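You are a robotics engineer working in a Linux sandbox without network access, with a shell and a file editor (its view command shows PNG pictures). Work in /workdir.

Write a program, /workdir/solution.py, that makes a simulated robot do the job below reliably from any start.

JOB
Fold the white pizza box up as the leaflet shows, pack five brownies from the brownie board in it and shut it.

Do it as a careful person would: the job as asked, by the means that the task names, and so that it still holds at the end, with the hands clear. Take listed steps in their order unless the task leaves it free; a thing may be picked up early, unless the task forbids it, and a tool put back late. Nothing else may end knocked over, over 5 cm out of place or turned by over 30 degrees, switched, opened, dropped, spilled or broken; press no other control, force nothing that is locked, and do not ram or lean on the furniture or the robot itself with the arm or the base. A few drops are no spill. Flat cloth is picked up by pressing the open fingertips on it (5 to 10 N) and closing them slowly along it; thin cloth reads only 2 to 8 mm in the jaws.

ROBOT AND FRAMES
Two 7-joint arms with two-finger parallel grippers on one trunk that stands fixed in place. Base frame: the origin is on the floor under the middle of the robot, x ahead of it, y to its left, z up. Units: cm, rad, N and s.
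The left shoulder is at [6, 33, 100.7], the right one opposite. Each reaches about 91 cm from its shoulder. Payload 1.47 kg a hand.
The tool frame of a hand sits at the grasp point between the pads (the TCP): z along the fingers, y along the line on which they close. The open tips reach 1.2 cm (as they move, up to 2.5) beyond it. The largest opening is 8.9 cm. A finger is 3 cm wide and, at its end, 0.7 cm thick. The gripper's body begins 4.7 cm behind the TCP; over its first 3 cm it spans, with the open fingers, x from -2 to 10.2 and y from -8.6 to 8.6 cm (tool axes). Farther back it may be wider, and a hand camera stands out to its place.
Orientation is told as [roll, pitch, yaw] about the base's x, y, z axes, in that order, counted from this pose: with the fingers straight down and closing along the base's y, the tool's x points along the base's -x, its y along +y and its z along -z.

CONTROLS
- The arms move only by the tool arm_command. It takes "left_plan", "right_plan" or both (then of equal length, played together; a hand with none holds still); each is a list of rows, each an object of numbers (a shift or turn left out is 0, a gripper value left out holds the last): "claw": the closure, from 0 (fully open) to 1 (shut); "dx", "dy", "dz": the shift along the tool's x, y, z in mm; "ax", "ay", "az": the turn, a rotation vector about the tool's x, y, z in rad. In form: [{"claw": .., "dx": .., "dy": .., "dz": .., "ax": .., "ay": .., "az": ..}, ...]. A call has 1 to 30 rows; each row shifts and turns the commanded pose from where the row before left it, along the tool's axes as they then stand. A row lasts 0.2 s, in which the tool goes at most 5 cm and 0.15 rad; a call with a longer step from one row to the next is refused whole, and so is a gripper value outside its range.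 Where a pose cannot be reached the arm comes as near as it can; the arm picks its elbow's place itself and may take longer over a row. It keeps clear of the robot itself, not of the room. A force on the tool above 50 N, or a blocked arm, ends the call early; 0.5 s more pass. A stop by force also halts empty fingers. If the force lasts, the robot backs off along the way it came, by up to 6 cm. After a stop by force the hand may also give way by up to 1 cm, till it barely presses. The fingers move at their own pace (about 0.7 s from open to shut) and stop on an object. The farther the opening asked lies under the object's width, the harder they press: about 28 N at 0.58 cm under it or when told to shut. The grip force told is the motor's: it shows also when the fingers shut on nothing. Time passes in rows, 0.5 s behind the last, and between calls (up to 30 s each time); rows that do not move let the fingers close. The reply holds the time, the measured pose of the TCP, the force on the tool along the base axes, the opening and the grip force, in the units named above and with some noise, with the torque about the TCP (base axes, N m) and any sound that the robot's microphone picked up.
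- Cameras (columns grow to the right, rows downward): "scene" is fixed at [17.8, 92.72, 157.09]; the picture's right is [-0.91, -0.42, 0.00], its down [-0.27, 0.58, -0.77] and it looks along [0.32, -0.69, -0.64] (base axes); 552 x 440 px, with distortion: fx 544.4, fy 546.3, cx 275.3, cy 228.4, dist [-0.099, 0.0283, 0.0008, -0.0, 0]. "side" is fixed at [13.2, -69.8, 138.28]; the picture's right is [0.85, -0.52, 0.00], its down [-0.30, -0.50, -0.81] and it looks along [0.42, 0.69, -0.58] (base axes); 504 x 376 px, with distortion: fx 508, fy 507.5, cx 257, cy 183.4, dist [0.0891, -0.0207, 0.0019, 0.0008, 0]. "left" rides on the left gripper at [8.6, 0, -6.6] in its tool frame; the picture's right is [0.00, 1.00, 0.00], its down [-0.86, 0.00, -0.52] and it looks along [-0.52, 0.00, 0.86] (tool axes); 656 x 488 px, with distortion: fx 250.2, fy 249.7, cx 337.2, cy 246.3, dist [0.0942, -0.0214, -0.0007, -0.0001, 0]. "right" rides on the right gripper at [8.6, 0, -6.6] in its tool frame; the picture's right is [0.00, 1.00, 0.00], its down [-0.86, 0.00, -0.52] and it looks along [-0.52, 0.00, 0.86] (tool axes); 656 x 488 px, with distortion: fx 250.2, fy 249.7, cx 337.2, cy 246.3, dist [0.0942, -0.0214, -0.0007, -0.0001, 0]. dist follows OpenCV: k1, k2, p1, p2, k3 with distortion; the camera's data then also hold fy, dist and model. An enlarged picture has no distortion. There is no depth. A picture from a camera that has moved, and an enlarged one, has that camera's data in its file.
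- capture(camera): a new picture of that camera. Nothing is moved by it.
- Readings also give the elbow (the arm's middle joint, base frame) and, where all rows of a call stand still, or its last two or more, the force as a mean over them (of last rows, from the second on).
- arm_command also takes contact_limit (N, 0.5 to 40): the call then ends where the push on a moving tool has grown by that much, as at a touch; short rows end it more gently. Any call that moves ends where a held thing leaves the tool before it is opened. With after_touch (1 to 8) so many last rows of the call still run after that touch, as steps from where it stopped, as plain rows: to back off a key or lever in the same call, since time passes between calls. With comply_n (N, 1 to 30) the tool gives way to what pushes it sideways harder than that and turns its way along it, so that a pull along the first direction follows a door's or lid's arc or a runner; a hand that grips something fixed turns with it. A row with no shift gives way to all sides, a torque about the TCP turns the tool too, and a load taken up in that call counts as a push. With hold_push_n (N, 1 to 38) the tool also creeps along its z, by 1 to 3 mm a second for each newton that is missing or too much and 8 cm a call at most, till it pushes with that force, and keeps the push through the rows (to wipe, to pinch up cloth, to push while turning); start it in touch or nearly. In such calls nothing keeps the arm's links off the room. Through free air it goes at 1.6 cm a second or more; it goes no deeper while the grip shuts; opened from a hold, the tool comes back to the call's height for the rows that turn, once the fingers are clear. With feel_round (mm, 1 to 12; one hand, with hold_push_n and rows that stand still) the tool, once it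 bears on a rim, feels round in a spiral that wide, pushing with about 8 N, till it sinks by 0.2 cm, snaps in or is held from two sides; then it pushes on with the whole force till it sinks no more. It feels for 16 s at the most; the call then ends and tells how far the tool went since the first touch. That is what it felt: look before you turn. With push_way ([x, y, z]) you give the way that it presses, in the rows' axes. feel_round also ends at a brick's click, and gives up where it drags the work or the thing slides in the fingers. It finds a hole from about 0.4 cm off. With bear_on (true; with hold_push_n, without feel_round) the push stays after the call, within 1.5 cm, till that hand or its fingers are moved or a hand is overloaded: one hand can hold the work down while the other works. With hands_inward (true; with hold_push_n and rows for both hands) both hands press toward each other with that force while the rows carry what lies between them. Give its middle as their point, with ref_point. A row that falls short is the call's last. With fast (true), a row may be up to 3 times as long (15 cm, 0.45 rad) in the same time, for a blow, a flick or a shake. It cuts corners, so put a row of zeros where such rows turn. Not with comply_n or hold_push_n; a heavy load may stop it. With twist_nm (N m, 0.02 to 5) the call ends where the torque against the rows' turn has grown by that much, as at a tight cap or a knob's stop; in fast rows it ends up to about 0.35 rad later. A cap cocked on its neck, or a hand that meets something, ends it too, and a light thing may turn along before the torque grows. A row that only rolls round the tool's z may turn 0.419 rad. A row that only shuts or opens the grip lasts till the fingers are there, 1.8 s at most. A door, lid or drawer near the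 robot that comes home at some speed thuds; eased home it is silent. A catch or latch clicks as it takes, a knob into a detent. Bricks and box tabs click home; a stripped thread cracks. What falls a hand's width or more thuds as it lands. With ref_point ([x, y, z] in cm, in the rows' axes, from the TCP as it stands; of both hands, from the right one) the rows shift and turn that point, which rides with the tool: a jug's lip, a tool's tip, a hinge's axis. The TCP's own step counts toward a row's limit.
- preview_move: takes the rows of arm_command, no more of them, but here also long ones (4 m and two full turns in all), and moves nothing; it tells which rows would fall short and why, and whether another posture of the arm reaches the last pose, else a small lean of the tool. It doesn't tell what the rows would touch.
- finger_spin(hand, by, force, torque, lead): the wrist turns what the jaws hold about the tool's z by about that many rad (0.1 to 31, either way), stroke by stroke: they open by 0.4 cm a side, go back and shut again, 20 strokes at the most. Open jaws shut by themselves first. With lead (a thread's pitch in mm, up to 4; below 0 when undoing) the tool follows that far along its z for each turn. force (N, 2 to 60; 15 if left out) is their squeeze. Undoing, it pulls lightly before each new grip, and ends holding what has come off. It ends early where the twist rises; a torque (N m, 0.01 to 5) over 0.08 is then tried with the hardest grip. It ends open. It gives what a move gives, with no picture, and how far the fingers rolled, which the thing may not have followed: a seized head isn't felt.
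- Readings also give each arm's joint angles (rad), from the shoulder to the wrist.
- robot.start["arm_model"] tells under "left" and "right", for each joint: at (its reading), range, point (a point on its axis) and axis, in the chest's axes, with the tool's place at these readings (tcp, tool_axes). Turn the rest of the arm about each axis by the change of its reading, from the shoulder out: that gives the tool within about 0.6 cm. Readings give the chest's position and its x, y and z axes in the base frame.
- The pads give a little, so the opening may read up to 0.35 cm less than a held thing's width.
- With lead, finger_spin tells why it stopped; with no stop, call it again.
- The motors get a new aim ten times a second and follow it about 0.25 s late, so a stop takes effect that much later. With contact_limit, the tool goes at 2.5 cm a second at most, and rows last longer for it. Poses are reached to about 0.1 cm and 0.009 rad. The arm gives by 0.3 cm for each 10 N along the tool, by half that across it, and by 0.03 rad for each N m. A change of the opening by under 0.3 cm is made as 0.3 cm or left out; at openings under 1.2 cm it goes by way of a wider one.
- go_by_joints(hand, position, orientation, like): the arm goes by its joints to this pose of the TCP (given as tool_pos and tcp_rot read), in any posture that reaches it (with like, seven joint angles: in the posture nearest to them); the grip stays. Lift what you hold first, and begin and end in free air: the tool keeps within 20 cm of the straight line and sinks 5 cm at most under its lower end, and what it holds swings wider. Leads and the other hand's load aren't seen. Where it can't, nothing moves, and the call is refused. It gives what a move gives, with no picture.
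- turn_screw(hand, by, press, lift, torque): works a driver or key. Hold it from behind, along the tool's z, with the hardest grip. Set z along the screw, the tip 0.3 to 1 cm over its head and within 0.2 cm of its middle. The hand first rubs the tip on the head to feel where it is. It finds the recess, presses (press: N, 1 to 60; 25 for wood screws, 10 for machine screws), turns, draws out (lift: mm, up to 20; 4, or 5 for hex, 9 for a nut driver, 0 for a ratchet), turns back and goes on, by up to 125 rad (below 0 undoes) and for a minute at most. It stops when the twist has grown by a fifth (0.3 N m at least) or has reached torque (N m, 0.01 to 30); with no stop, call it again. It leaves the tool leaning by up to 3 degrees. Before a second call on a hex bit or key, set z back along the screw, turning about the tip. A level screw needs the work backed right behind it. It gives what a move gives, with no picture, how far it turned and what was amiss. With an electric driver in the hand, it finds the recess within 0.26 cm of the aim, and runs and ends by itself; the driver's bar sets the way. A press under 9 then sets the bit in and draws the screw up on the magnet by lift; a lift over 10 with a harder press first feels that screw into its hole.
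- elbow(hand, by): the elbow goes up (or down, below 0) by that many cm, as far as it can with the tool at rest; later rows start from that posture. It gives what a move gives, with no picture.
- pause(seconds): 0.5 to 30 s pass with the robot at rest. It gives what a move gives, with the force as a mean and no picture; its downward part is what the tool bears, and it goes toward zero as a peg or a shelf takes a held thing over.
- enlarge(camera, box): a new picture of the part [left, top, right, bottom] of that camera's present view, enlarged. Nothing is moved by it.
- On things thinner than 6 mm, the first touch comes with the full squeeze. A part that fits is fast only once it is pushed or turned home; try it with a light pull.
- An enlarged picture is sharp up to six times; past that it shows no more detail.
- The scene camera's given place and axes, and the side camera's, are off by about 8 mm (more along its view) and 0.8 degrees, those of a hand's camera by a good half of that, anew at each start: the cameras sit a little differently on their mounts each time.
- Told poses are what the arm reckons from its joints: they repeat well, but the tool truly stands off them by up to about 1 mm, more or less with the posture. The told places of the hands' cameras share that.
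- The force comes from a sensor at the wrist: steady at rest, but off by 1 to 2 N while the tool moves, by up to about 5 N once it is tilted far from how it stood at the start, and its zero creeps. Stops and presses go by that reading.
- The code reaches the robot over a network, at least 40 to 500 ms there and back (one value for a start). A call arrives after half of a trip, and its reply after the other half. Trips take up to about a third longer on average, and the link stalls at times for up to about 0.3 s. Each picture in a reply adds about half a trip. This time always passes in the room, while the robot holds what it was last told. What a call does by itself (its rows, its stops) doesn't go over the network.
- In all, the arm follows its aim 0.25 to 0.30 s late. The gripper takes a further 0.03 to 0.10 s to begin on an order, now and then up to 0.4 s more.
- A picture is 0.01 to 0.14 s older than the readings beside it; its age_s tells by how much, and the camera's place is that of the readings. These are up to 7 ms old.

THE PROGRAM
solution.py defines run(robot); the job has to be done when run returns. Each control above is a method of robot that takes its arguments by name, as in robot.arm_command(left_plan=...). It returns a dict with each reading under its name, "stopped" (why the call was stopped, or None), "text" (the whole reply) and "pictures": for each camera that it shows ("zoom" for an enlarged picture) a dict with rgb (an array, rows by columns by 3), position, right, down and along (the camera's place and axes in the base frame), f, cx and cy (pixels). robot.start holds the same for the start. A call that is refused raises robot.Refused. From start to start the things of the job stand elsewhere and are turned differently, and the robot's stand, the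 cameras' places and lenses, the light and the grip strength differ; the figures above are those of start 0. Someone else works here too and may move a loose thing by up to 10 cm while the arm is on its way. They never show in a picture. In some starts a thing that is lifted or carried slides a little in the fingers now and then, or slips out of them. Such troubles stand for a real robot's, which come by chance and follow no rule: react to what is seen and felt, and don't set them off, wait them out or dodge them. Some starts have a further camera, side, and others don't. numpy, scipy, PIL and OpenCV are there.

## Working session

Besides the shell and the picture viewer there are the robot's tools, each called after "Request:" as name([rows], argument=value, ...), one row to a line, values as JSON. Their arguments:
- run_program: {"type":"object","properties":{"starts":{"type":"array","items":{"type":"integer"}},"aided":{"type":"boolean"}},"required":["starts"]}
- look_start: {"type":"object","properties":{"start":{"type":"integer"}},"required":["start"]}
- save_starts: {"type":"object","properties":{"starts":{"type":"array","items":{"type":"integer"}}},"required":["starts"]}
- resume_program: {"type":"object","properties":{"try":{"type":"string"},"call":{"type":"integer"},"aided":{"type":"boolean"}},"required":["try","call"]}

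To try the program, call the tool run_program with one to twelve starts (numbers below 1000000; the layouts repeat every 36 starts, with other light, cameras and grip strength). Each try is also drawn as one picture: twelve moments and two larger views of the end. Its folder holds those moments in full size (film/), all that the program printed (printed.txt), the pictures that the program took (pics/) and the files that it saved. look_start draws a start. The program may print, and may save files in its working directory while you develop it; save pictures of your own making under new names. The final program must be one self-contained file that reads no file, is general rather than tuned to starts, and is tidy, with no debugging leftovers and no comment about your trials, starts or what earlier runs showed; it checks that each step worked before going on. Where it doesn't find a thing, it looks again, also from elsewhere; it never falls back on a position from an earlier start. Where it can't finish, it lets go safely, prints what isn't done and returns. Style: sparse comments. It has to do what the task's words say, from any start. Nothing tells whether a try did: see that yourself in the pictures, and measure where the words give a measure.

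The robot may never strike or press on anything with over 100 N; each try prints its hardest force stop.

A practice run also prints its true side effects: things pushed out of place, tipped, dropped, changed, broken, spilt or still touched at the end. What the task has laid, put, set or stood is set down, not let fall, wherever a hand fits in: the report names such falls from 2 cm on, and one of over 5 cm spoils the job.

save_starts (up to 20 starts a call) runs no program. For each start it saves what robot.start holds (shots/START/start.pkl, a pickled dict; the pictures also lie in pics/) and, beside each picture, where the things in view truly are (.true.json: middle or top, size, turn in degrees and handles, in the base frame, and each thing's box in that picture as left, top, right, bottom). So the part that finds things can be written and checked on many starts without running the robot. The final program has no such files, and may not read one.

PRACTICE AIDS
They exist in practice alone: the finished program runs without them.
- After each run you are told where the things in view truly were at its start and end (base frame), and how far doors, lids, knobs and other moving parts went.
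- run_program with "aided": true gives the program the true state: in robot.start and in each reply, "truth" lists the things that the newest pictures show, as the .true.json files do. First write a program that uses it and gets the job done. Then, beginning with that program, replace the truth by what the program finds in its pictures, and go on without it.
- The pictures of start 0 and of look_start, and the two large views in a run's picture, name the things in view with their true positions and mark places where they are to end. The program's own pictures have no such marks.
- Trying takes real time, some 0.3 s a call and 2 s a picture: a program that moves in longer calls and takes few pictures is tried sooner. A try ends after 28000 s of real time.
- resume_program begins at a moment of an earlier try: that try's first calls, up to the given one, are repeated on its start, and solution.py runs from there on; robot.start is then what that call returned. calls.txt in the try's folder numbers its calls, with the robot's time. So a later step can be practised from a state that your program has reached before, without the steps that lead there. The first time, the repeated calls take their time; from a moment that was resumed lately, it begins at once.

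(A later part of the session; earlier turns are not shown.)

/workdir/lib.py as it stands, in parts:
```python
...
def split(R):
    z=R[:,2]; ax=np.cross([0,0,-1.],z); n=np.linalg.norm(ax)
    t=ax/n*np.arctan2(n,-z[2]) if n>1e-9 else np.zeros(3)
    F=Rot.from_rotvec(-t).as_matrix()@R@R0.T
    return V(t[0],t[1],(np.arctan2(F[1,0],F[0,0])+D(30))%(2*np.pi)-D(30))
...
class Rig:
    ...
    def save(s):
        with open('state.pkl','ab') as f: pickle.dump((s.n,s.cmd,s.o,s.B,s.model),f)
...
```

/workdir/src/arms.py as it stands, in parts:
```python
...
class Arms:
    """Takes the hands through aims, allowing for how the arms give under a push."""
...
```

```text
truly, at the end (base frame, cm): white pizza box middle [51.3, 0.9, 74.1], turned 1.0 degrees; brownie middle [56.2, 4.8, 75.2], turned 91.0 degrees; white pizza box inside top [51.3, 1.0, 74.3], turned 1.0 degrees; brownie middle [56.2, -2.1, 75.2], turned 91.0 degrees; brownie middle [51.2, 1.3, 75.2], turned 91.0 degrees; brownie middle [46.2, 4.5, 75.2], turned 91.0 degrees; brownie middle [46.2, -2.3, 75.2], turned 91.0 degrees; white pizza box wall top middle [51.4, -8.5, 79.3], turned to 81.9 degrees (shut 90.0, open 0.0); white pizza box front wall middle [51.4, -8.8, 76.7], turned to 89.5 degrees (shut 90.0, open 0.0); white pizza box right front ear middle [57.6, -8.4, 76.7], turned to 89.6 degrees (shut 90.0, open 0.0); white pizza box inner wall middle [51.4, -8.1, 76.8], turned to 97.2 degrees (shut 90.0, open 0.0); white pizza box lid flap middle [51.4, -7.8, 76.5], turned to 87.9 degrees (shut 90.0, open 0.0); white pizza box back wall middle [51.2, 10.5, 76.7], turned to 89.8 degrees (shut 90.0, open 0.0); white pizza box right back ear middle [57.5, 10.2, 76.7], turned to 90.1 degrees (shut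 90.0, open 0.0); white pizza box left front ear middle [45.1, -8.5, 76.7], turned to 89.6 degrees (shut 90.0, open 0.0); white pizza box left back ear middle [44.9, 10.1, 76.7], turned to 89.6 degrees (shut 90.0, open 0.0)
truly, parts that move: white pizza box left side turns from 90 (shut) to 0 (open) degrees: 0 at the start, 0 to 142.1 on the way, 89.4 at the end; white pizza box front wall turns from 90 (shut) to 0 (open) degrees: -0 at the start, -0.1 to 90.6 on the way, 89.5 at the end; white pizza box back wall turns from 90 (shut) to 0 (open) degrees: -0 at the start, -0.5 to 90.5 on the way, 89.8 at the end; white pizza box left front ear turns from 90 (shut) to 0 (open) degrees: -0 at the start, -16.4 to 150.7 on the way, 89.6 at the end; white pizza box left back ear turns from 90 (shut) to 0 (open) degrees: 0 at the start, -16.4 to 152.2 on the way, 89.6 at the end; white pizza box right side turns from 90 (shut) to 0 (open) degrees: 0 at the start, 0 to 138.5 on the way, 89.5 at the end; white pizza box wall top turns from 90 (shut) to 0 (open) degrees: -0 at the start, -0 to 96.7 on the way, 81.9 at the end; white pizza box inner wall turns from 90 (shut) to 0 (open) degrees: 0 at the start, -0.3 to 108.2 on the way, 97.2 at the end
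The box is folded, holds five brownies and is shut.

start 133: the program ran to its end; ended at 760 s after 379 calls; force stops 0; side effects: none; picture: runs/099_start133/film.png
truly, at the start (base frame, cm): white pizza box middle [61.0, 0.5, 74.2], turned 38.0 degrees; brownie middle [68.0, -24.4, 76.1], turned -81.0 degrees; white pizza box inside top [60.8, 0.6, 74.3], turned 38.0 degrees; brownie middle [69.7, -31.5, 76.0], turned -74.0 degrees; brownie middle [59.7, -26.3, 76.1], turned -79.0 degrees; brownie middle [77.1, -26.0, 76.0], turned -77.0 degrees; brownie middle [61.4, -33.4, 76.0], turned -72.0 degrees; white pizza box left back ear middle [44.3, 3.0, 74.2], turned to 0.0 degrees (shut 90.0, open 0.0); white pizza box back wall middle [53.5, 10.2, 74.2], turned to 0.0 degrees (shut 90.0, open 0.0); white pizza box left lid wing middle [37.6, 13.2, 74.1], turned to 0.0 degrees (shut 90.0, open 0.0); white pizza box lid middle [46.3, 19.4, 74.2], turned to -0.0 degrees (shut 90.0, open 0.0); white pizza box left side middle [51.7, -6.7, 74.1], turned to 0.0 degrees (shut 90.0, open 0.0); white pizza box right back ear middle [62.8, 17.3, 74.2], turned to 0.0 degrees (shut 90.0, open 0.0); white pizza box right lid wing middle [54.6, 26.3, 74.2], turned to 0.0 degrees (shut 90.0, open 0.0); white pizza box lid flap middle [39.5, 28.3, 74.1], turned to 0.0 degrees (shut 90.0, open 0.0); white pizza box right side middle [70.2, 7.6, 74.2], turned to -0.0 degrees (shut 90.0, open 0.0)
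truly, at the end (base frame, cm): white pizza box middle [53.4, 1.0, 74.1], turned -1.0 degrees; brownie middle [58.3, 4.7, 75.2], turned -91.0 degrees; white pizza box inside top [53.4, 1.2, 74.3], turned -1.0 degrees; brownie middle [58.4, -2.0, 75.2], turned -91.0 degrees; brownie middle [53.5, 1.4, 75.2], turned -91.0 degrees; brownie middle [48.5, 4.9, 75.2], turned -91.0 degrees; brownie middle [48.5, -2.0, 75.2], turned -91.0 degrees; white pizza box wall top middle [53.3, -8.3, 79.3], turned to 82.4 degrees (shut 90.0, open 0.0); white pizza box front wall middle [53.3, -8.6, 76.7], turned to 89.5 degrees (shut 90.0, open 0.0); white pizza box right front ear middle [59.5, -8.4, 76.7], turned to 89.6 degrees (shut 90.0, open 0.0); white pizza box inner wall middle [53.3, -7.9, 76.8], turned to 96.7 degrees (shut 90.0, open 0.0); white pizza box lid flap middle [53.3, -7.6, 76.5], turned to 87.6 degrees (shut 90.0, open 0.0); white pizza box back wall middle [53.6, 10.7, 76.7], turned to 89.5 degrees (shut 90.0, open 0.0); white pizza box right back ear middle [59.9, 10.2, 76.7], turned to 90.1 degrees (shut 90.0, open 0.0); white pizza box left front ear middle [47.0, -8.2, 76.7], turned to 89.6 degrees (shut 90.0, open 0.0); white pizza box left back ear middle [47.2, 10.5, 76.7], turned to 89.6 degrees (shut 90.0, open 0.0)
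truly, parts that move: white pizza box left back ear turns from 90 (shut) to 0 (open) degrees: 0 at the start, -16.3 to 156 on the way, 89.6 at the end; white pizza box back wall turns from 90 (shut) to 0 (open) degrees: 0 at the start, -0.7 to 90.5 on the way, 89.5 at the end; white pizza box left lid wing turns from 90 (shut) to 0 (open) degrees: 0 at the start, 0 to 158.8 on the way, 92.9 at the end; white pizza box lid turns from 90 (shut) to 0 (open) degrees: -0 at the start, -1 to 92.5 on the way, 92.5 at the end; white pizza box left side turns from 90 (shut) to 0 (open) degrees: 0 at the start, 0 to 142.1 on the way, 89.5 at the end; white pizza box right back ear turns from 90 (shut) to 0 (open) degrees: 0 at the start, -8.4 to 154.5 on the way, 90.1 at the end; white pizza box right lid wing turns from 90 (shut) to 0 (open) degrees: 0 at the start, 0 to 159.5 on the way, 93.2 at the end; white pizza box lid flap turns from 90 (shut) to 0 (open) degrees: 0 at the start, 0 to 105.2 on the way, 87.6 at the end
The box is folded, holds five brownies and is shut.

start 134: the program ran to its end; ended at 668 s after 360 calls; force stops 0; side effects: none; picture: runs/099_start134/film.png
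truly, at the start (base frame, cm): white pizza box middle [54.6, -9.8, 74.2], turned -13.0 degrees; brownie middle [62.7, -38.3, 75.9], turned -81.0 degrees; white pizza box inside top [54.7, -9.6, 74.3], turned -13.0 degrees; brownie middle [80.1, -38.7, 75.9], turned -79.0 degrees; brownie middle [64.1, -45.5, 75.9], turned -74.0 degrees; brownie middle [72.5, -43.9, 75.9], turned -76.0 degrees; brownie middle [71.1, -36.7, 75.9], turned -83.0 degrees; white pizza box left side middle [43.2, -7.1, 74.2], turned to -0.0 degrees (shut 90.0, open 0.0); white pizza box left back ear middle [46.0, 4.8, 74.2], turned to -0.0 degrees (shut 90.0, open 0.0); white pizza box back wall middle [57.4, 2.1, 74.2], turned to -0.1 degrees (shut 90.0, open 0.0); white pizza box left front ear middle [40.5, -19.0, 74.2], turned to 0.0 degrees (shut 90.0, open 0.0); white pizza box front wall middle [51.9, -21.7, 74.2], turned to 0.0 degrees (shut 90.0, open 0.0); white pizza box left lid wing middle [49.8, 16.3, 74.1], turned to 0.0 degrees (shut 90.0, open 0.0); white pizza box lid middle [60.1, 13.5, 74.1], turned to 0.1 degrees (shut 90.0, open 0.0); white pizza box wall top middle [51.2, -24.5, 74.2], turned to 0.0 degrees (shut 90.0, open 0.0); white pizza box right side middle [66.1, -12.4, 74.2], turned to -0.0 degrees (shut 90.0, open 0.0)
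truly, at the end (base frame, cm): white pizza box middle [49.3, 0.7, 74.1], turned 1.0 degrees; brownie middle [54.1, 4.4, 75.2], turned -89.0 degrees; white pizza box inside top [49.3, 0.9, 74.3], turned 1.0 degrees; brownie middle [54.2, -2.4, 75.2], turned -89.0 degrees; brownie middle [49.1, 0.9, 75.2], turned -89.0 degrees; brownie middle [44.0, 4.2, 75.2], turned -89.0 degrees; brownie middle [43.9, -2.5, 75.2], turned -89.0 degrees; white pizza box wall top middle [49.4, -8.6, 79.3], turned to 81.9 degrees (shut 90.0, open 0.0); white pizza box front wall middle [49.4, -9.0, 76.7], turned to 89.5 degrees (shut 90.0, open 0.0); white pizza box inner wall middle [49.4, -8.3, 76.8], turned to 97.2 degrees (shut 90.0, open 0.0); white pizza box right front ear middle [55.6, -8.6, 76.7], turned to 89.6 degrees (shut 90.0, open 0.0); white pizza box lid flap middle [49.4, -7.9, 76.5], turned to 87.8 degrees (shut 90.0, open 0.0); white pizza box back wall middle [49.2, 10.4, 76.7], turned to 89.7 degrees (shut 90.0, open 0.0); white pizza box right back ear middle [55.5, 10.1, 76.7], turned to 90.0 degrees (shut 90.0, open 0.0); white pizza box left front ear middle [43.1, -8.7, 76.7], turned to 89.6 degrees (shut 90.0, open 0.0); white pizza box left back ear middle [42.9, 10.0, 76.7], turned to 89.6 degrees (shut 90.0, open 0.0)
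truly, parts that move: white pizza box left side turns from 90 (shut) to 0 (open) degrees: -0 at the start, -0 to 141.9 on the way, 89.4 at the end; white pizza box left back ear turns from 90 (shut) to 0 (open) degrees: -0 at the start, -15.8 to 154.6 on the way, 89.6 at the end; white pizza box back wall turns from 90 (shut) to 0 (open) degrees: -0.1 at the start, -0.8 to 90.5 on the way, 89.7 at the end; white pizza box left front ear turns from 90 (shut) to 0 (open) degrees: 0 at the start, -15.8 to 148 on the way, 89.6 at the end; white pizza box front wall turns from 90 (shut) to 0 (open) degrees: 0 at the start, 0 to 90.7 on the way, 89.5 at the end; white pizza box left lid wing turns from 90 (shut) to 0 (open) degrees: 0 at the start, 0 to 159.9 on the way, 93.1 at the end; white pizza box lid turns from 90 (shut) to 0 (open) degrees: 0.1 at the start, -1.2 to 92.4 on the way, 92.4 at the end; white pizza box wall top turns from 90 (shut) to 0 (open) degrees: 0 at the start, 0 to 96.9 on the way, 81.9 at the end
The box is folded, holds five brownies and is shut.

start 135: the program ran to its end; ended at 656 s after 375 calls; force stops 0; side effects: none; picture: runs/099_start135/film.png
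truly, at the start (base frame, cm): white pizza box middle [63.2, -5.2, 74.1], turned 15.0 degrees; brownie middle [80.4, -33.4, 75.9], turned -109.0 degrees; white pizza box inside top [63.1, -5.1, 74.3], turned 15.0 degrees; brownie middle [70.3, -38.3, 75.9], turned -100.0 degrees; brownie middle [72.2, -31.2, 75.9], turned -108.0 degrees; brownie middle [87.6, -39.2, 75.9], turned -105.0 degrees; brownie middle [78.4, -40.6, 75.9], turned -103.0 degrees; white pizza box left back ear middle [48.7, 3.4, 74.1], turned to 0.0 degrees (shut 90.0, open 0.0); white pizza box left lid wing middle [46.4, 15.3, 74.1], turned to 0.0 degrees (shut 90.0, open 0.0); white pizza box left front ear middle [55.2, -20.1, 74.1], turned to -0.0 degrees (shut 90.0, open 0.0); white pizza box left side middle [51.9, -8.3, 74.1], turned to 0.0 degrees (shut 90.0, open 0.0); white pizza box back wall middle [59.9, 6.6, 74.1], turned to -0.0 degrees (shut 90.0, open 0.0); white pizza box lid middle [56.8, 17.8, 74.1], turned to 0.0 degrees (shut 90.0, open 0.0); white pizza box inner wall middle [68.0, -22.5, 74.1], turned to -0.0 degrees (shut 90.0, open 0.0); white pizza box wall top middle [67.2, -19.8, 74.1], turned to -0.0 degrees (shut 90.0, open 0.0); white pizza box front wall middle [66.4, -17.0, 74.1], turned to -0.0 degrees (shut 90.0, open 0.0)
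truly, at the end (base frame, cm): white pizza box middle [55.9, 1.1, 74.1], turned -1.0 degrees; brownie middle [60.8, 4.8, 75.2], turned -90.0 degrees; white pizza box inside top [55.9, 1.3, 74.3], turned -1.0 degrees; brownie middle [60.8, -2.0, 75.2], turned -90.0 degrees; brownie middle [55.8, 1.5, 75.2], turned -90.0 degrees; brownie middle [50.8, 5.1, 75.2], turned -90.0 degrees; brownie middle [51.0, -1.8, 75.2], turned -90.0 degrees; white pizza box wall top middle [55.8, -8.2, 79.3], turned to 81.6 degrees (shut 90.0, open 0.0); white pizza box front wall middle [55.8, -8.6, 76.7], turned to 89.5 degrees (shut 90.0, open 0.0); white pizza box right front ear middle [62.0, -8.3, 76.7], turned to 89.6 degrees (shut 90.0, open 0.0); white pizza box inner wall middle [55.8, -7.9, 76.8], turned to 97.6 degrees (shut 90.0, open 0.0); white pizza box lid flap middle [55.8, -7.4, 76.5], turned to 85.3 degrees (shut 90.0, open 0.0); white pizza box back wall middle [56.0, 10.9, 76.7], turned to 87.7 degrees (shut 90.0, open 0.0); white pizza box right back ear middle [62.3, 10.4, 76.7], turned to 89.5 degrees (shut 90.0, open 0.0); white pizza box left front ear middle [49.5, -8.2, 76.7], turned to 89.6 degrees (shut 90.0, open 0.0); white pizza box left back ear middle [49.7, 10.5, 76.7], turned to 89.7 degrees (shut 90.0, open 0.0)
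truly, parts that move: white pizza box left back ear turns from 90 (shut) to 0 (open) degrees: 0 at the start, -17.6 to 156.1 on the way, 89.7 at the end; white pizza box left lid wing turns from 90 (shut) to 0 (open) degrees: 0 at the start, -0.2 to 159.4 on the way, 92.4 at the end; white pizza box left front ear turns from 90 (shut) to 0 (open) degrees: -0 at the start, -17.6 to 150.4 on the way, 89.6 at the end; white pizza box left side turns from 90 (shut) to 0 (open) degrees: 0 at the start, -0.2 to 142.5 on the way, 89.6 at the end; white pizza box back wall turns from 90 (shut) to 0 (open) degrees: -0 at the start, -0.4 to 90.5 on the way, 87.7 at the end; white pizza box lid turns from 90 (shut) to 0 (open) degrees: 0 at the start, -1.2 to 94.4 on the way, 94.4 at the end; white pizza box inner wall turns from 90 (shut) to 0 (open) degrees: -0 at the start, -0.2 to 108.1 on the way, 97.6 at the end; white pizza box wall top turns from 90 (shut) to 0 (open) degrees: -0 at the start, -0 to 97.4 on the way, 81.6 at the end
pack a brownie: the brownie is not in the fingers
The box is folded, holds five brownies and is shut.
```

```bash
cd /workdir && ls src && md5sum solution.py && cp solution.py /tmp/final_099.py && cp solution.py final_099.bak; ls runs/099_start127 runs/099_start127/film; ls runs/099_start127/pics | tail -8; head -c 1500 runs/099_start113/calls.txt; echo; grep -n -i "stop" runs/099_start113/calls.txt runs/099_start123/calls.txt | cut -c1-250 | head
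```

```text
arms.py
cake.py
dbg.py
eyes.py
geo.py
job.py
table.py
7efd2a32883a72b4ffd3b2ea052ac60a  solution.py
runs/099_start127:
calls.txt
film
film.png
pics
printed.txt
solution.py

runs/099_start127/film:
00_0s.png
01_28s.png
02_72s.png
03_96s.png
04_138s.png
05_174s.png
06_246s.png
07_312s.png
08_432s.png
09_538s.png
10_710s.png
11_755s.png
375_right.json
375_right.png
387_right.json
387_right.png
412_left.json
412_left.png
413_right.json
413_right.png
1 2.5 s arm_command
2 5.5 s arm_command
3 5.5 s capture
4 5.8 s capture
5 9.6 s arm_command
6 9.7 s capture
7 9.9 s capture
8 17.9 s arm_command
9 19.9 s arm_command
10 21.1 s arm_command
11 22.3 s arm_command
12 24.7 s arm_command
13 27.6 s go_by_joints
14 27.6 s capture
15 27.8 s capture
16 31.7 s arm_command
17 31.8 s capture
18 34.7 s arm_command
19 34.7 s capture
20 39.9 s arm_command
21 39.9 s capture
22 43.4 s arm_command
23 44.4 s arm_command
24 46.6 s arm_command
25 48.4 s arm_command
26 50.2 s arm_command
27 52.6 s arm_command
28 54.0 s arm_command
29 55.5 s arm_command
30 58.5 s arm_command
31 58.5 s capture
32 58.7 s capture
33 62.9 s arm_command
34 64.3 s arm_command
35 65.6 s arm_command
36 66.8 s arm_command
37 68.2 s arm_command
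38 70.5 s arm_command
39 70.5 s capture
40 70.7 s capture
41 75.2 s arm_command
42 76.8 s arm_command
43 77.8 s arm_command
44 79.2 s arm_command
45 81.4 s arm_command
46 81.4 s capture
47 81.6 s capture
48 88.0 s arm_command
49 89.6 s arm_command
50 91.0 s arm_command
51 93.2 s arm_command
52 95.0 s arm_command
53 96.6 s arm_command
54 99.8 s arm_command
55 104.4 s pause
56 106.9 s arm_command
57 108.5 s arm_command
58 109.8 s arm_command
59 112.4 s arm_command
60 112.5 s capture
61 112.6 s capture
62 115.9 s arm_command
63 118.2 s arm_command
64 119.7 s arm_command
65 121.8 s arm_command
66 124.4 s arm_command
67 125.8 s arm_command
68 127.0 s arm_command
69 128.0 s arm_command
70 129.1 s arm_command
71 130.3 s arm_command
72 131.5 s
```

View /workdir/runs/099_start127/film.png

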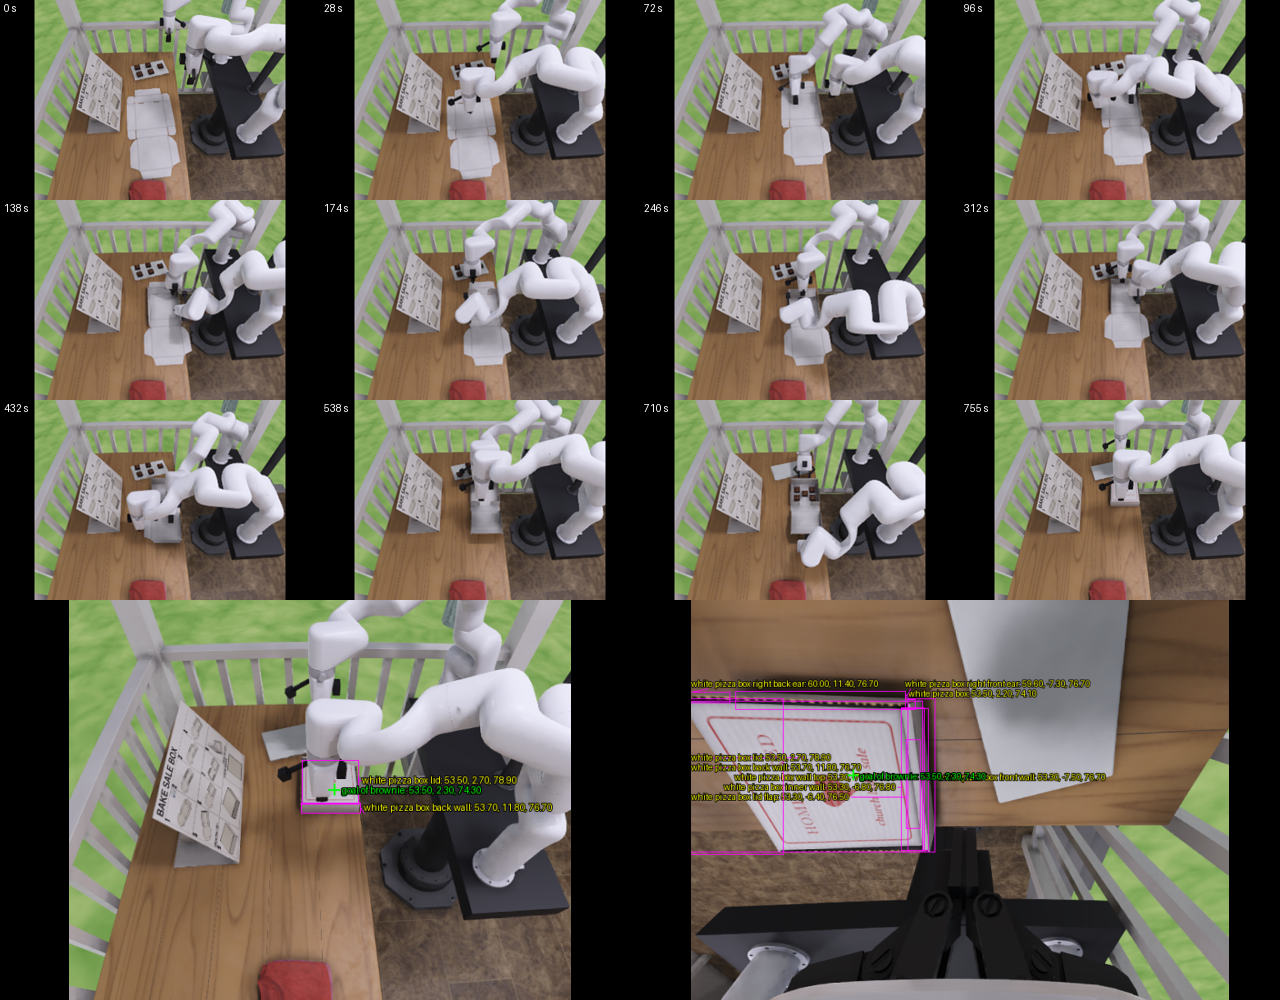

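```bash
cd /workdir && python3 - <<'EOF'
from PIL import Image, ImageDraw
import glob
o=Image.new('RGB',(4*400,3*300))
for k,d in enumerate(sorted(glob.glob('runs/099_start*'))):
    f=sorted(glob.glob(d+'/pics/*_right.png'))[-2]
    im=Image.open(f).convert('RGB').resize((400,298)); ImageDraw.Draw(im).text((5,5),d[-3:]+' '+f.split('/')[-1],fill=(255,255,0)); o.paste(im,(400*(k%4),300*(k//4)))
o.save('/tmp/a.png')
EOF
./M last=1
```

```text
Tue Dec 29 14:52:50 2026
```

View /tmp/a.png

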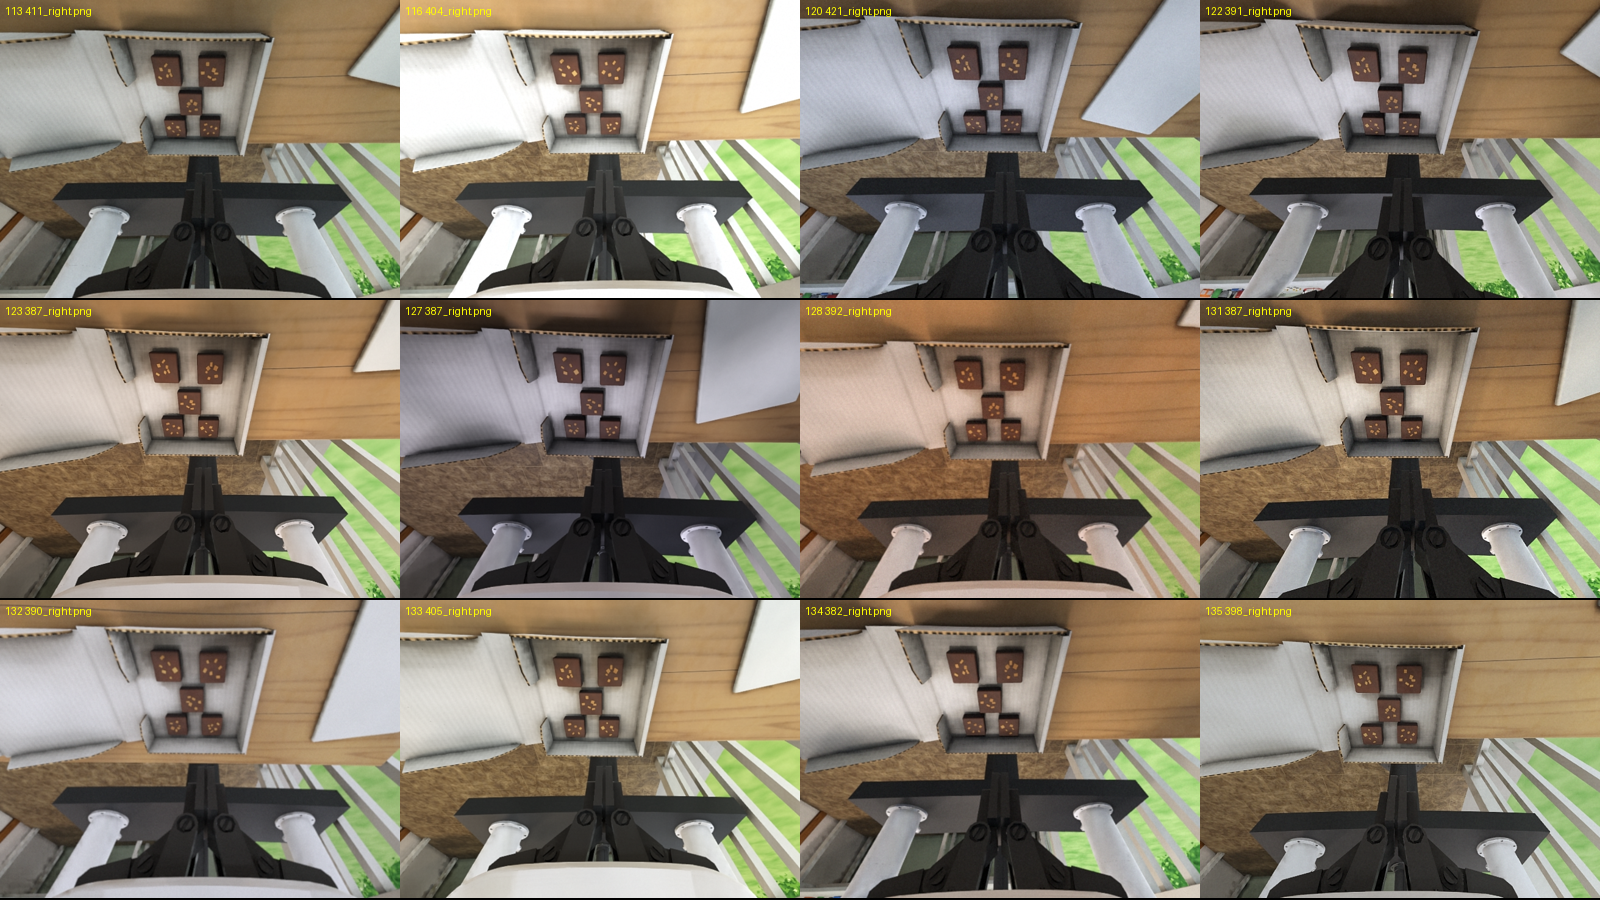

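Request:
resume_program(try="099_start123", call=0)

```text
refused: call: 1 to 364 in that try
```

Request:
run_program(starts=[113,123], aided=true)

```text
start 113: the program ran to its end; ended at 67 s after 40 calls; force stops 1, the hardest at 50 N; side effects: none; picture: runs/100_start113/film.png
truly, at the start (base frame, cm): white pizza box middle [55.4, -5.9, 74.2], turned 33.0 degrees; brownie middle [72.6, -35.0, 76.1], turned -103.0 degrees; white pizza box inside top [55.3, -5.8, 74.3], turned 33.0 degrees; brownie middle [63.5, -36.8, 76.0], turned -100.0 degrees; brownie middle [56.8, -27.8, 76.2], turned -105.0 degrees; brownie middle [65.1, -29.6, 76.2], turned -106.0 degrees; brownie middle [55.2, -34.9, 76.0], turned -97.0 degrees; white pizza box back wall middle [48.7, 4.3, 74.2], turned to 0.0 degrees (shut 90.0, open 0.0); white pizza box left back ear middle [38.9, -2.2, 74.2], turned to 0.0 degrees (shut 90.0, open 0.0); white pizza box left side middle [45.6, -12.4, 74.2], turned to 0.1 degrees (shut 90.0, open 0.0); white pizza box lid middle [42.2, 14.0, 74.2], turned to -0.0 degrees (shut 90.0, open 0.0); white pizza box left lid wing middle [33.1, 8.4, 74.1], turned to 0.0 degrees (shut 90.0, open 0.0); white pizza box right back ear middle [58.5, 10.7, 74.2], turned to 0.0 degrees (shut 90.0, open 0.0); white pizza box right side middle [65.2, 0.5, 74.2], turned to -0.0 degrees (shut 90.0, open 0.0); white pizza box front wall middle [62.2, -16.1, 74.2], turned to -0.0 degrees (shut 90.0, open 0.0); white pizza box left front ear middle [52.4, -22.6, 74.2], turned to -0.1 degrees (shut 90.0, open 0.0)
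truly, at the end (base frame, cm): white pizza box middle [50.2, 10.0, 74.2], turned 1.0 degrees; brownie middle [72.6, -35.0, 75.9], turned -103.0 degrees; white pizza box inside top [50.2, 10.2, 74.3], turned 1.0 degrees; brownie middle [63.5, -36.7, 75.9], turned -100.0 degrees; brownie middle [56.8, -27.8, 75.9], turned -105.0 degrees; brownie middle [65.1, -29.6, 75.9], turned -106.0 degrees; brownie middle [55.2, -34.9, 75.9], turned -97.0 degrees; white pizza box wall top middle [50.6, -5.1, 74.2], turned to 0.0 degrees (shut 90.0, open 0.0); white pizza box inner wall middle [50.6, -7.9, 74.2], turned to 0.0 degrees (shut 90.0, open 0.0); white pizza box front wall middle [50.5, -2.2, 74.2], turned to 0.0 degrees (shut 90.0, open 0.0); white pizza box back wall middle [49.9, 22.2, 74.1], turned to -0.0 degrees (shut 90.0, open 0.0); white pizza box lid middle [49.7, 33.9, 74.1], turned to 0.0 degrees (shut 90.0, open 0.0); white pizza box right front ear middle [62.2, -2.0, 74.2], turned to 0.0 degrees (shut 90.0, open 0.0); white pizza box right back ear middle [61.6, 22.4, 74.2], turned to 0.0 degrees (shut 90.0, open 0.0); white pizza box right lid wing middle [60.4, 34.5, 74.2], turned to 0.1 degrees (shut 90.0, open 0.0); white pizza box left front ear middle [38.8, -2.5, 74.2], turned to 0.1 degrees (shut 90.0, open 0.0)
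truly, parts that move: white pizza box back wall turns from 90 (shut) to 0 (open) degrees: 0 at the start, 0 to 0 on the way, -0 at the end; white pizza box left back ear turns from 90 (shut) to 0 (open) degrees: 0 at the start, 0 to 0.2 on the way, 0.2 at the end; white pizza box left side turns from 90 (shut) to 0 (open) degrees: 0.1 at the start, 0.1 to 0.1 on the way, 0.1 at the end; white pizza box lid turns from 90 (shut) to 0 (open) degrees: -0 at the start, -0 to -0 on the way, 0 at the end; white pizza box left lid wing turns from 90 (shut) to 0 (open) degrees: 0 at the start, 0 to 0.1 on the way, 0.1 at the end; white pizza box right back ear turns from 90 (shut) to 0 (open) degrees: 0 at the start, 0 to 0.1 on the way, 0 at the end; white pizza box right side turns from 90 (shut) to 0 (open) degrees: -0 at the start, -0 to 0.1 on the way, 0.1 at the end; white pizza box front wall turns from 90 (shut) to 0 (open) degrees: -0 at the start, -0 to -0 on the way, 0 at the end
move the box to a free place: stopped in row 8 (left hand): the force on the tool passed its limit at 50 N (the readings are from after the stop)

start 123: the program ran to its end; ended at 41 s after 22 calls; force stops 0; side effects: none; picture: runs/100_start123/film.png
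truly, at the start (base frame, cm): white pizza box middle [58.3, 2.5, 74.1], turned -8.0 degrees; brownie middle [79.0, -31.3, 75.9], turned -88.0 degrees; white pizza box inside top [58.4, 2.7, 74.3], turned -8.0 degrees; brownie middle [70.3, -27.9, 75.9], turned -92.0 degrees; brownie middle [61.8, -28.2, 75.9], turned -90.0 degrees; brownie middle [62.1, -35.6, 75.9], turned -83.0 degrees; brownie middle [70.6, -35.3, 75.9], turned -85.0 degrees; white pizza box left side middle [46.7, 4.1, 74.1], turned to 0.0 degrees (shut 90.0, open 0.0); white pizza box left back ear middle [48.4, 16.2, 74.1], turned to 0.0 degrees (shut 90.0, open 0.0); white pizza box left front ear middle [45.1, -8.0, 74.1], turned to -0.0 degrees (shut 90.0, open 0.0); white pizza box back wall middle [60.0, 14.7, 74.1], turned to -0.0 degrees (shut 90.0, open 0.0); white pizza box front wall middle [56.7, -9.6, 74.1], turned to -0.0 degrees (shut 90.0, open 0.0); white pizza box wall top middle [56.3, -12.4, 74.1], turned to -0.0 degrees (shut 90.0, open 0.0); white pizza box inner wall middle [55.9, -15.2, 74.1], turned to 0.0 degrees (shut 90.0, open 0.0); white pizza box left lid wing middle [51.0, 28.0, 74.1], turned to 0.0 degrees (shut 90.0, open 0.0); white pizza box right side middle [69.9, 1.0, 74.1], turned to 0.0 degrees (shut 90.0, open 0.0)
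truly, at the end (base frame, cm): white pizza box middle [54.1, 10.0, 74.2], turned -1.0 degrees; brownie middle [79.0, -31.3, 75.9], turned -88.0 degrees; white pizza box inside top [54.1, 10.2, 74.3], turned -1.0 degrees; brownie middle [70.3, -27.9, 75.9], turned -92.0 degrees; brownie middle [61.8, -28.2, 75.9], turned -90.0 degrees; brownie middle [62.1, -35.6, 75.9], turned -83.0 degrees; brownie middle [70.6, -35.3, 75.9], turned -85.0 degrees; white pizza box wall top middle [53.9, -5.1, 74.2], turned to -0.0 degrees (shut 90.0, open 0.0); white pizza box front wall middle [53.9, -2.2, 74.2], turned to 0.0 degrees (shut 90.0, open 0.0); white pizza box inner wall middle [53.8, -7.9, 74.2], turned to -0.0 degrees (shut 90.0, open 0.0); white pizza box back wall middle [54.3, 22.3, 74.1], turned to -0.0 degrees (shut 90.0, open 0.0); white pizza box lid middle [54.5, 34.0, 74.1], turned to 0.0 degrees (shut 90.0, open 0.0); white pizza box right front ear middle [65.6, -2.4, 74.2], turned to 0.1 degrees (shut 90.0, open 0.0); white pizza box right back ear middle [66.0, 22.0, 74.2], turned to 0.1 degrees (shut 90.0, open 0.0); white pizza box right lid wing middle [65.2, 34.1, 74.2], turned to 0.1 degrees (shut 90.0, open 0.0); white pizza box left front ear middle [42.2, -2.0, 74.2], turned to 0.0 degrees (shut 90.0, open 0.0)
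truly, parts that move: white pizza box left side turns from 90 (shut) to 0 (open) degrees: 0 at the start, 0 to 0.3 on the way, 0.3 at the end; white pizza box left back ear turns from 90 (shut) to 0 (open) degrees: 0 at the start, 0 to 0 on the way, 0 at the end; white pizza box left front ear turns from 90 (shut) to 0 (open) degrees: -0 at the start, -0 to -0 on the way, 0 at the end; white pizza box back wall turns from 90 (shut) to 0 (open) degrees: -0 at the start, -0 to -0 on the way, -0 at the end; white pizza box front wall turns from 90 (shut) to 0 (open) degrees: -0 at the start, -0 to -0 on the way, 0 at the end; white pizza box wall top turns from 90 (shut) to 0 (open) degrees: -0 at the start, -0 to -0 on the way, -0 at the end; white pizza box inner wall turns from 90 (shut) to 0 (open) degrees: 0 at the start, 0 to 0 on the way, -0 at the end; white pizza box left lid wing turns from 90 (shut) to 0 (open) degrees: 0 at the start, 0 to 0.1 on the way, 0.1 at the end
```

```bash
cd /workdir && cp final_099.bak solution.py; r=$(ls runs | tail -1 | cut -c1-3); for s in 113 123; do echo "## $s"; ./T $r $s 1 230; done; grep -l "passed its limit" runs/0[789]*/log.txt runs/0[789]*/printed.txt 2>/dev/null | head -30
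```

```text
## 113
== 1 lay it out call 15 robot 24s real 32s
  COVERED 0.385
[16] 27 r(-6.30 -22.22 19.97) F(0 0 -0) w0.00   Er[15,-32,129,0.2,0.1,-0.1]
  BROWNIES 4 of 5 0.6s 0.1 -0.1 -0.3 -0.4 | 0.0 -0.1 -0.2 -0.1 | 0.1 -0.0 -0.1 0.1 | 0.1 -0.1 -0.1 0.2
[18] 29 r(-15.59 -16.15 20.01) F(0 0 0) w0.00  
  BROWNIES 5 of 5 1.1s 0.1 -0.1 -0.3 -0.4 | 0.0 -0.1 -0.2 -0.1 | 0.1 -0.0 -0.1 0.1 | 0.1 -0.1 -0.1 0.2 | 0.1 -0.0 -0.3 0.6
[20] 35 r(-8.71 -29.03 2.93) F(-0 0 0) w8.88   Er[27,-30,122,0.2,0.6,-0.3]
  BROWNIES 3 of 5 0.4s 0.1 0.4 -0.3 0.2 | 0.0 0.1 -0.1 -0.1 | 0.1 -0.0 -0.1 1.1
[22] 38 r(-8.69 -29.06 -0.07) F(-1 0 1) w8.88  stopped in row 13 (right hand): the force on the tool changed by as much as was asked; the
[23] 40 r(-8.69 -29.07 -0.11) F(0 0 5) w8.92 g0.8  
[24] 42 bear_on give 0.65 l(2.99 17.04 16.66) F(0 0 0) w0.00 r(-8.71 -29.05 -0.12) F(1 -1 7) w8.92
[25] 44 l(-0.11 8.07 1.07) F(-0 0 0) w0.00 |r F(0 -0 8)   El[23,24,123,0.4,0.5,0.2]
[26] 45 l(-0.12 8.36 0.17) F(-3 6 26) w0.00 |r F(1 -1 6)  
   BOX MOVED [55.4, -5.9, 74.1] 33.0 -> [54.2, 2.3, 74.2] 28.0
[27] 47 l(5.95 19.05 0.21) F(0 0 0) w0.00  stopped in row 8 (left hand): the force on the tool passed its limit at 50 N (the readings El[21,29,126,0.1,0.4,0.3]
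PRINT move the box to a free place: stopped in row 8 (left hand): the force on the tool passed its limit at 50 N (the readings are from after the stop)
[28] 49 ease_off l(5.96 19.00 0.22) F(0 -0 0) w0.00 r(-7.06 -30.43 4.51) F(0 0 -0) w8.88
[29] 50 l(6.05 18.90 0.23) F(-0 0 -0) w0.00 r(-7.07 -30.43 4.51) F(0 0 -0) w8.88  
[30] 51 l(6.09 18.81 13.97) F(0 0 -0) w0.00 r(-7.09 -30.41 13.99) F(-0 -0 -1) w8.88   El[14,30,129,0.1,0.1,0.3]
[31] 55 l(3.04 16.92 17.03) F(-0 0 -0) w0.00 r(3.02 -15.10 17.07) F(0 -0 0) w0.00  
  LOOK True 213/228 1.5s at [54.18  2.25 74.02] 28.0 true ([54.2, 2.3, 74.2], 28.0) 
  COVERED 0.0
[34] 59 l(-1.96 30.96 1.08) F(-0 -0 0) w0.00 r(-2.03 -8.99 1.16) F(-0 -0 -0) w0.00  
[35] 61 l(-2.13 31.12 0.17) F(-3 3 17) w0.00 r(-2.23 -9.03 0.22) F(-3 0 15) w0.00  
   BOX MOVED [54.2, 2.3, 74.2] 28.0 -> [50.3, 10.0, 74.1] 1.0
[36] 64 l(14.27 37.84 0.18) F(-7 -0 16) w0.00 r(-7.08 3.58 0.21) F(1 -5 14) w0.00   El[19,36,127,-0.2,0.3,0.0] Er[21,-21,124,0.7,0.5,0.0]
[37] 65 l(-0.45 32.39 9.99) F(0 0 -1) w0.00 r(-3.21 -8.02 10.06) F(0 0 -0) w0.00   El[13,35,130,-0.2,0.1,0.0]
[38] 66 l(3.08 17.01 16.96) F(0 0 -1) w0.00 r(3.04 -15.02 17.05) F(-0 0 -0) w0.00   Er[17,-26,128,0.5,0.3,0.0]
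  LOOK True 240/254 0.3s at [50.19  9.98 74.02] 1.3 true ([50.2, 10.0, 74.2], 1.0) 
## 123
== 1 lay it out call 15 robot 28s real 37s
  COVERED 0.0
[16] 33 l(-2.08 31.06 1.16) F(0 -0 0) w0.00 r(-2.05 -8.96 1.13) F(-0 0 -0) w0.00   Er[24,-24,123,0.5,0.6,0.0]
[17] 35 l(-2.30 30.98 0.20) F(-5 -0 17) w0.00 r(-2.26 -9.12 0.26) F(-3 -2 15) w0.00  
   BOX MOVED [58.3, 2.6, 74.2] -8.0 -> [54.3, 10.0, 74.2] -1.0
[18] 37 l(-13.39 37.96 0.23) F(5 -4 13) w0.00 r(-7.19 -1.74 0.26) F(3 -4 13) w0.00   El[19,35,127,-0.1,0.3,-0.1]
[19] 39 l(-3.34 31.98 10.06) F(-0 -0 -0) w0.00 r(-2.52 -8.17 10.05) F(-0 -0 0) w0.00   El[13,34,130,-0.1,0.1,-0.1]
[20] 40 l(2.96 16.98 16.97) F(-0 -0 -0) w0.00 r(2.95 -14.95 17.04) F(-1 0 0) w0.00  
  LOOK True 242/257 0.3s at [54.08 10.05 73.98] -0.8 true ([54.1, 10.0, 74.2], -1.0) 
runs/070_start0/log.txt
runs/070_start5/log.txt
runs/073_start51/log.txt
runs/076_start60/log.txt
runs/076_start61/log.txt
runs/079_start66/log.txt
runs/080_start76/log.txt
runs/081_start101/log.txt
runs/081_start103/log.txt
runs/081_start108/log.txt
runs/081_start112/log.txt
runs/085_start108/log.txt
runs/070_start0/printed.txt
runs/070_start5/printed.txt
runs/073_start51/printed.txt
runs/076_start60/printed.txt
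runs/076_start61/printed.txt
runs/079_start66/printed.txt
runs/080_start76/printed.txt
runs/081_start101/printed.txt
runs/081_start103/printed.txt
runs/081_start108/printed.txt
runs/081_start112/printed.txt
runs/085_start108/printed.txt
runs/099_start113/printed.txt
runs/099_start123/printed.txt
```

```bash
cd /workdir && for f in runs/076_start60 runs/076_start61 runs/079_start66 runs/081_start101 runs/081_start103 runs/081_start112; do echo "### $f"; awk '/^== /{s=$0} {a[NR]=$0} /passed its limit/ && !/PRINT/ {print s; for(i=NR-2;i<=NR;i++) print substr(a[i],1,210)}' $f/log.txt; done; sed -n 14,26p runs/099_start123/calls.txt; grep -c . runs/090_start*/log.txt | head -1; for d in runs/090_start* runs/081_start*; do ./T ${d:5:3} ${d##*start} 1 200 | grep -A1 "BOX MOVED" | grep -v "BOX\|--" | cut -c1-150; done
```

```text
### runs/076_start60
== 3 far side up call 37 robot 86s real 129s
[49] 111 l(15.40 1.66 1.41) F(23 2 1) w0.00 |r F(-11 0 34) fs=16 
[50] 112 l(15.04 1.65 2.32) F(20 2 4) w0.00 |r F(-11 0 34) fs=27 
[51] 114 l(16.70 1.54 0.05) F(-1 -0 2) w0.00 fs=8 stopped in row 2 (left hand): the force on the tool passed its limit at 50 N (the readings
### runs/076_start61
== 1 lay it out call 15 robot 29s real 50s
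[24] 47 bear_on give 0.69 l(3.03 17.13 17.10) F(-0 -0 0) w0.00 r(-12.34 -28.84 -0.05) F(-0 -2 7) w8.92
[25] 49 l(0.01 8.00 1.13) F(0 -0 0) w0.00 |r F(-0 -1 7)   El[25,26,122,0.3,0.6,0.2]
[26] 50 l(-0.00 8.15 0.37) F(-0 1 2) w0.56  stopped in row 3 (left hand): the force on the tool passed its limit at 50 N (the readings
### runs/079_start66
== 14 pack five brownies call 252 robot 467s real 0s
[389] 699 r(-2.54 -14.98 7.09) F(-0 0 -0) w5.98  
  BROWNIES 4 of 5 1.4s -0.6 -0.7 -1.0 -0.7 | 0.2 -0.0 0.2 -2.4 | 0.3 -0.8 0.7 2.4 | 0.2 -0.1 1.0 0.8
[391] 702 r(-2.73 -14.38 4.26) F(-0 -0 1) w5.98  stopped in row 2 (right hand): the force on the tool passed its limit at 58 N (the reading
### runs/081_start101
== 1 lay it out call 15 robot 31s real 48s
[16] 37 l(-2.00 31.09 1.19) F(0 0 -0) w0.00 r(-2.01 -8.89 1.18) F(-0 -1 0) w0.00   Er[22,-22,124,0.6,0.5,-0.1]
[17] 39 l(-2.23 30.98 0.22) F(-2 0 13) w0.00 r(-2.10 -9.06 0.26) F(-2 -2 17) w0.00  
[18] 41 l(-8.43 34.23 0.26) F(-0 -0 2) w0.00 r(-5.87 -6.07 0.29) F(0 1 -0) w0.00  stopped in row 5 (left hand): the force on the tool passed its limit at 50 N (the readings
### runs/081_start103
== 11 near wing up call 188 robot 350s real 634s
[193] 364 l(-15.44 25.53 0.78) F(0 0 0) w0.00 |r F(7 -2 26)   El[8,35,130,0.7,-0.2,-0.5]
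[194] 366 l(-15.39 25.51 -0.04) F(-5 1 13) w0.00 |r F(7 -1 26)  
[195] 367 l(-14.80 25.44 -0.03) F(-1 -0 0) w0.00  stopped in row 2 (left hand): the force on the tool passed its limit at 57 N (the readings
### runs/081_start112
== 11 near wing up call 186 robot 337s real 601s
[191] 352 l(-15.49 25.57 0.76) F(0 -0 0) w0.00 |r F(6 -3 26)   El[9,34,130,0.6,-0.1,-0.4]
[192] 354 l(-15.37 25.57 -0.10) F(-5 3 10) w0.00 |r F(6 -3 26)  
[193] 355 l(-14.81 25.46 -0.08) F(-1 0 2) w0.00  stopped in row 2 (left hand): the force on the tool passed its limit at 50 N (the readings
14 29.9 s capture
15 30.4 s capture
16 34.1 s arm_command
17 35.8 s arm_command
18 38.0 s arm_command
19 39.5 s arm_command
20 41.1 s arm_command
21 43.2 s arm_command
22 43.7 s capture
23 44.2 s capture
24 51.4 s arm_command
25 53.2 s arm_command
26 54.9 s arm_command
runs/090_start111/log.txt:375
```

```bash
cd /workdir && cat > src/patch.py <<'EOF'

_move=Arms.move
def move(s, step=4.5, **k):
    if step==2.5 and D.step=='lay it out':
        n=max(len(v) for v in k.values())
        for i in range(n): _move(s, step=step, **{h:v[i] for h,v in k.items()}); log('    ', {h:np.round(s.reading[h+'_moment'],2).tolist() for h in k}, np.round(s.reading['left_tcp_rot'],3), np.round(s.reading['left_joint angles'],2))
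        return False
    return _move(s, step=step, **k)
Arms.move=move
EOF
./M from=100_start113:1 last=1
```

```text
resume 100_start113 call 15
Tue Dec 29 14:56:05 2026
```

Request:
resume_program(try="100_start113", call=15, aided=true)

```text
start 113: the program ran to its end; ended at 24 s after 0 calls; force stops 0; side effects: none; picture: runs/101_start113/film.png
truly, at the start (base frame, cm): white pizza box middle [55.4, -5.9, 74.2], turned 33.0 degrees; brownie middle [72.6, -35.0, 76.1], turned -103.0 degrees; white pizza box inside top [55.3, -5.8, 74.3], turned 33.0 degrees; brownie middle [63.5, -36.8, 76.0], turned -100.0 degrees; brownie middle [56.8, -27.8, 76.2], turned -105.0 degrees; brownie middle [65.1, -29.6, 76.2], turned -106.0 degrees; brownie middle [55.2, -34.9, 76.0], turned -97.0 degrees; white pizza box back wall middle [48.7, 4.3, 74.2], turned to 0.0 degrees (shut 90.0, open 0.0); white pizza box left back ear middle [38.9, -2.2, 74.2], turned to 0.0 degrees (shut 90.0, open 0.0); white pizza box left side middle [45.6, -12.4, 74.2], turned to 0.1 degrees (shut 90.0, open 0.0); white pizza box lid middle [42.2, 14.0, 74.2], turned to -0.0 degrees (shut 90.0, open 0.0); white pizza box left lid wing middle [33.1, 8.4, 74.1], turned to 0.0 degrees (shut 90.0, open 0.0); white pizza box right back ear middle [58.5, 10.7, 74.2], turned to 0.0 degrees (shut 90.0, open 0.0); white pizza box right side middle [65.2, 0.5, 74.2], turned to -0.0 degrees (shut 90.0, open 0.0); white pizza box front wall middle [62.2, -16.1, 74.2], turned to -0.0 degrees (shut 90.0, open 0.0); white pizza box left front ear middle [52.4, -22.6, 74.2], turned to -0.1 degrees (shut 90.0, open 0.0)
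truly, at the end (base frame, cm): white pizza box middle [55.4, -5.9, 74.2], turned 33.0 degrees; brownie middle [72.6, -35.0, 76.1], turned -103.0 degrees; white pizza box inside top [55.3, -5.8, 74.3], turned 33.0 degrees; brownie middle [63.5, -36.8, 76.0], turned -100.0 degrees; brownie middle [56.8, -27.8, 76.2], turned -105.0 degrees; brownie middle [65.1, -29.6, 76.2], turned -106.0 degrees; brownie middle [55.2, -34.9, 76.0], turned -97.0 degrees; white pizza box wall top middle [63.7, -18.5, 74.2], turned to -0.0 degrees (shut 90.0, open 0.0); white pizza box front wall middle [62.2, -16.1, 74.2], turned to 0.0 degrees (shut 90.0, open 0.0); white pizza box inner wall middle [65.3, -20.9, 74.2], turned to -0.0 degrees (shut 90.0, open 0.0); white pizza box back wall middle [48.7, 4.3, 74.2], turned to 0.0 degrees (shut 90.0, open 0.0); white pizza box lid middle [42.2, 14.0, 74.2], turned to -0.0 degrees (shut 90.0, open 0.0); white pizza box right front ear middle [71.9, -9.7, 74.2], turned to 0.0 degrees (shut 90.0, open 0.0); white pizza box right back ear middle [58.5, 10.7, 74.2], turned to 0.0 degrees (shut 90.0, open 0.0); white pizza box right lid wing middle [51.0, 20.2, 74.2], turned to -0.0 degrees (shut 90.0, open 0.0); white pizza box left front ear middle [52.4, -22.6, 74.2], turned to -0.0 degrees (shut 90.0, open 0.0)
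truly, parts that move: white pizza box back wall turns from 90 (shut) to 0 (open) degrees: 0 at the start, 0 to 0 on the way, 0 at the end; white pizza box left back ear turns from 90 (shut) to 0 (open) degrees: 0 at the start, 0 to 0 on the way, 0 at the end; white pizza box left side turns from 90 (shut) to 0 (open) degrees: 0.1 at the start, 0.1 to 0.1 on the way, 0.1 at the end; white pizza box lid turns from 90 (shut) to 0 (open) degrees: -0 at the start, -0 to -0 on the way, -0 at the end; white pizza box left lid wing turns from 90 (shut) to 0 (open) degrees: 0 at the start, 0 to 0 on the way, 0 at the end; white pizza box right back ear turns from 90 (shut) to 0 (open) degrees: 0 at the start, 0 to 0 on the way, 0 at the end; white pizza box right side turns from 90 (shut) to 0 (open) degrees: -0 at the start, -0 to -0 on the way, 0 at the end; white pizza box front wall turns from 90 (shut) to 0 (open) degrees: -0 at the start, -0 to -0 on the way, 0 at the end
```

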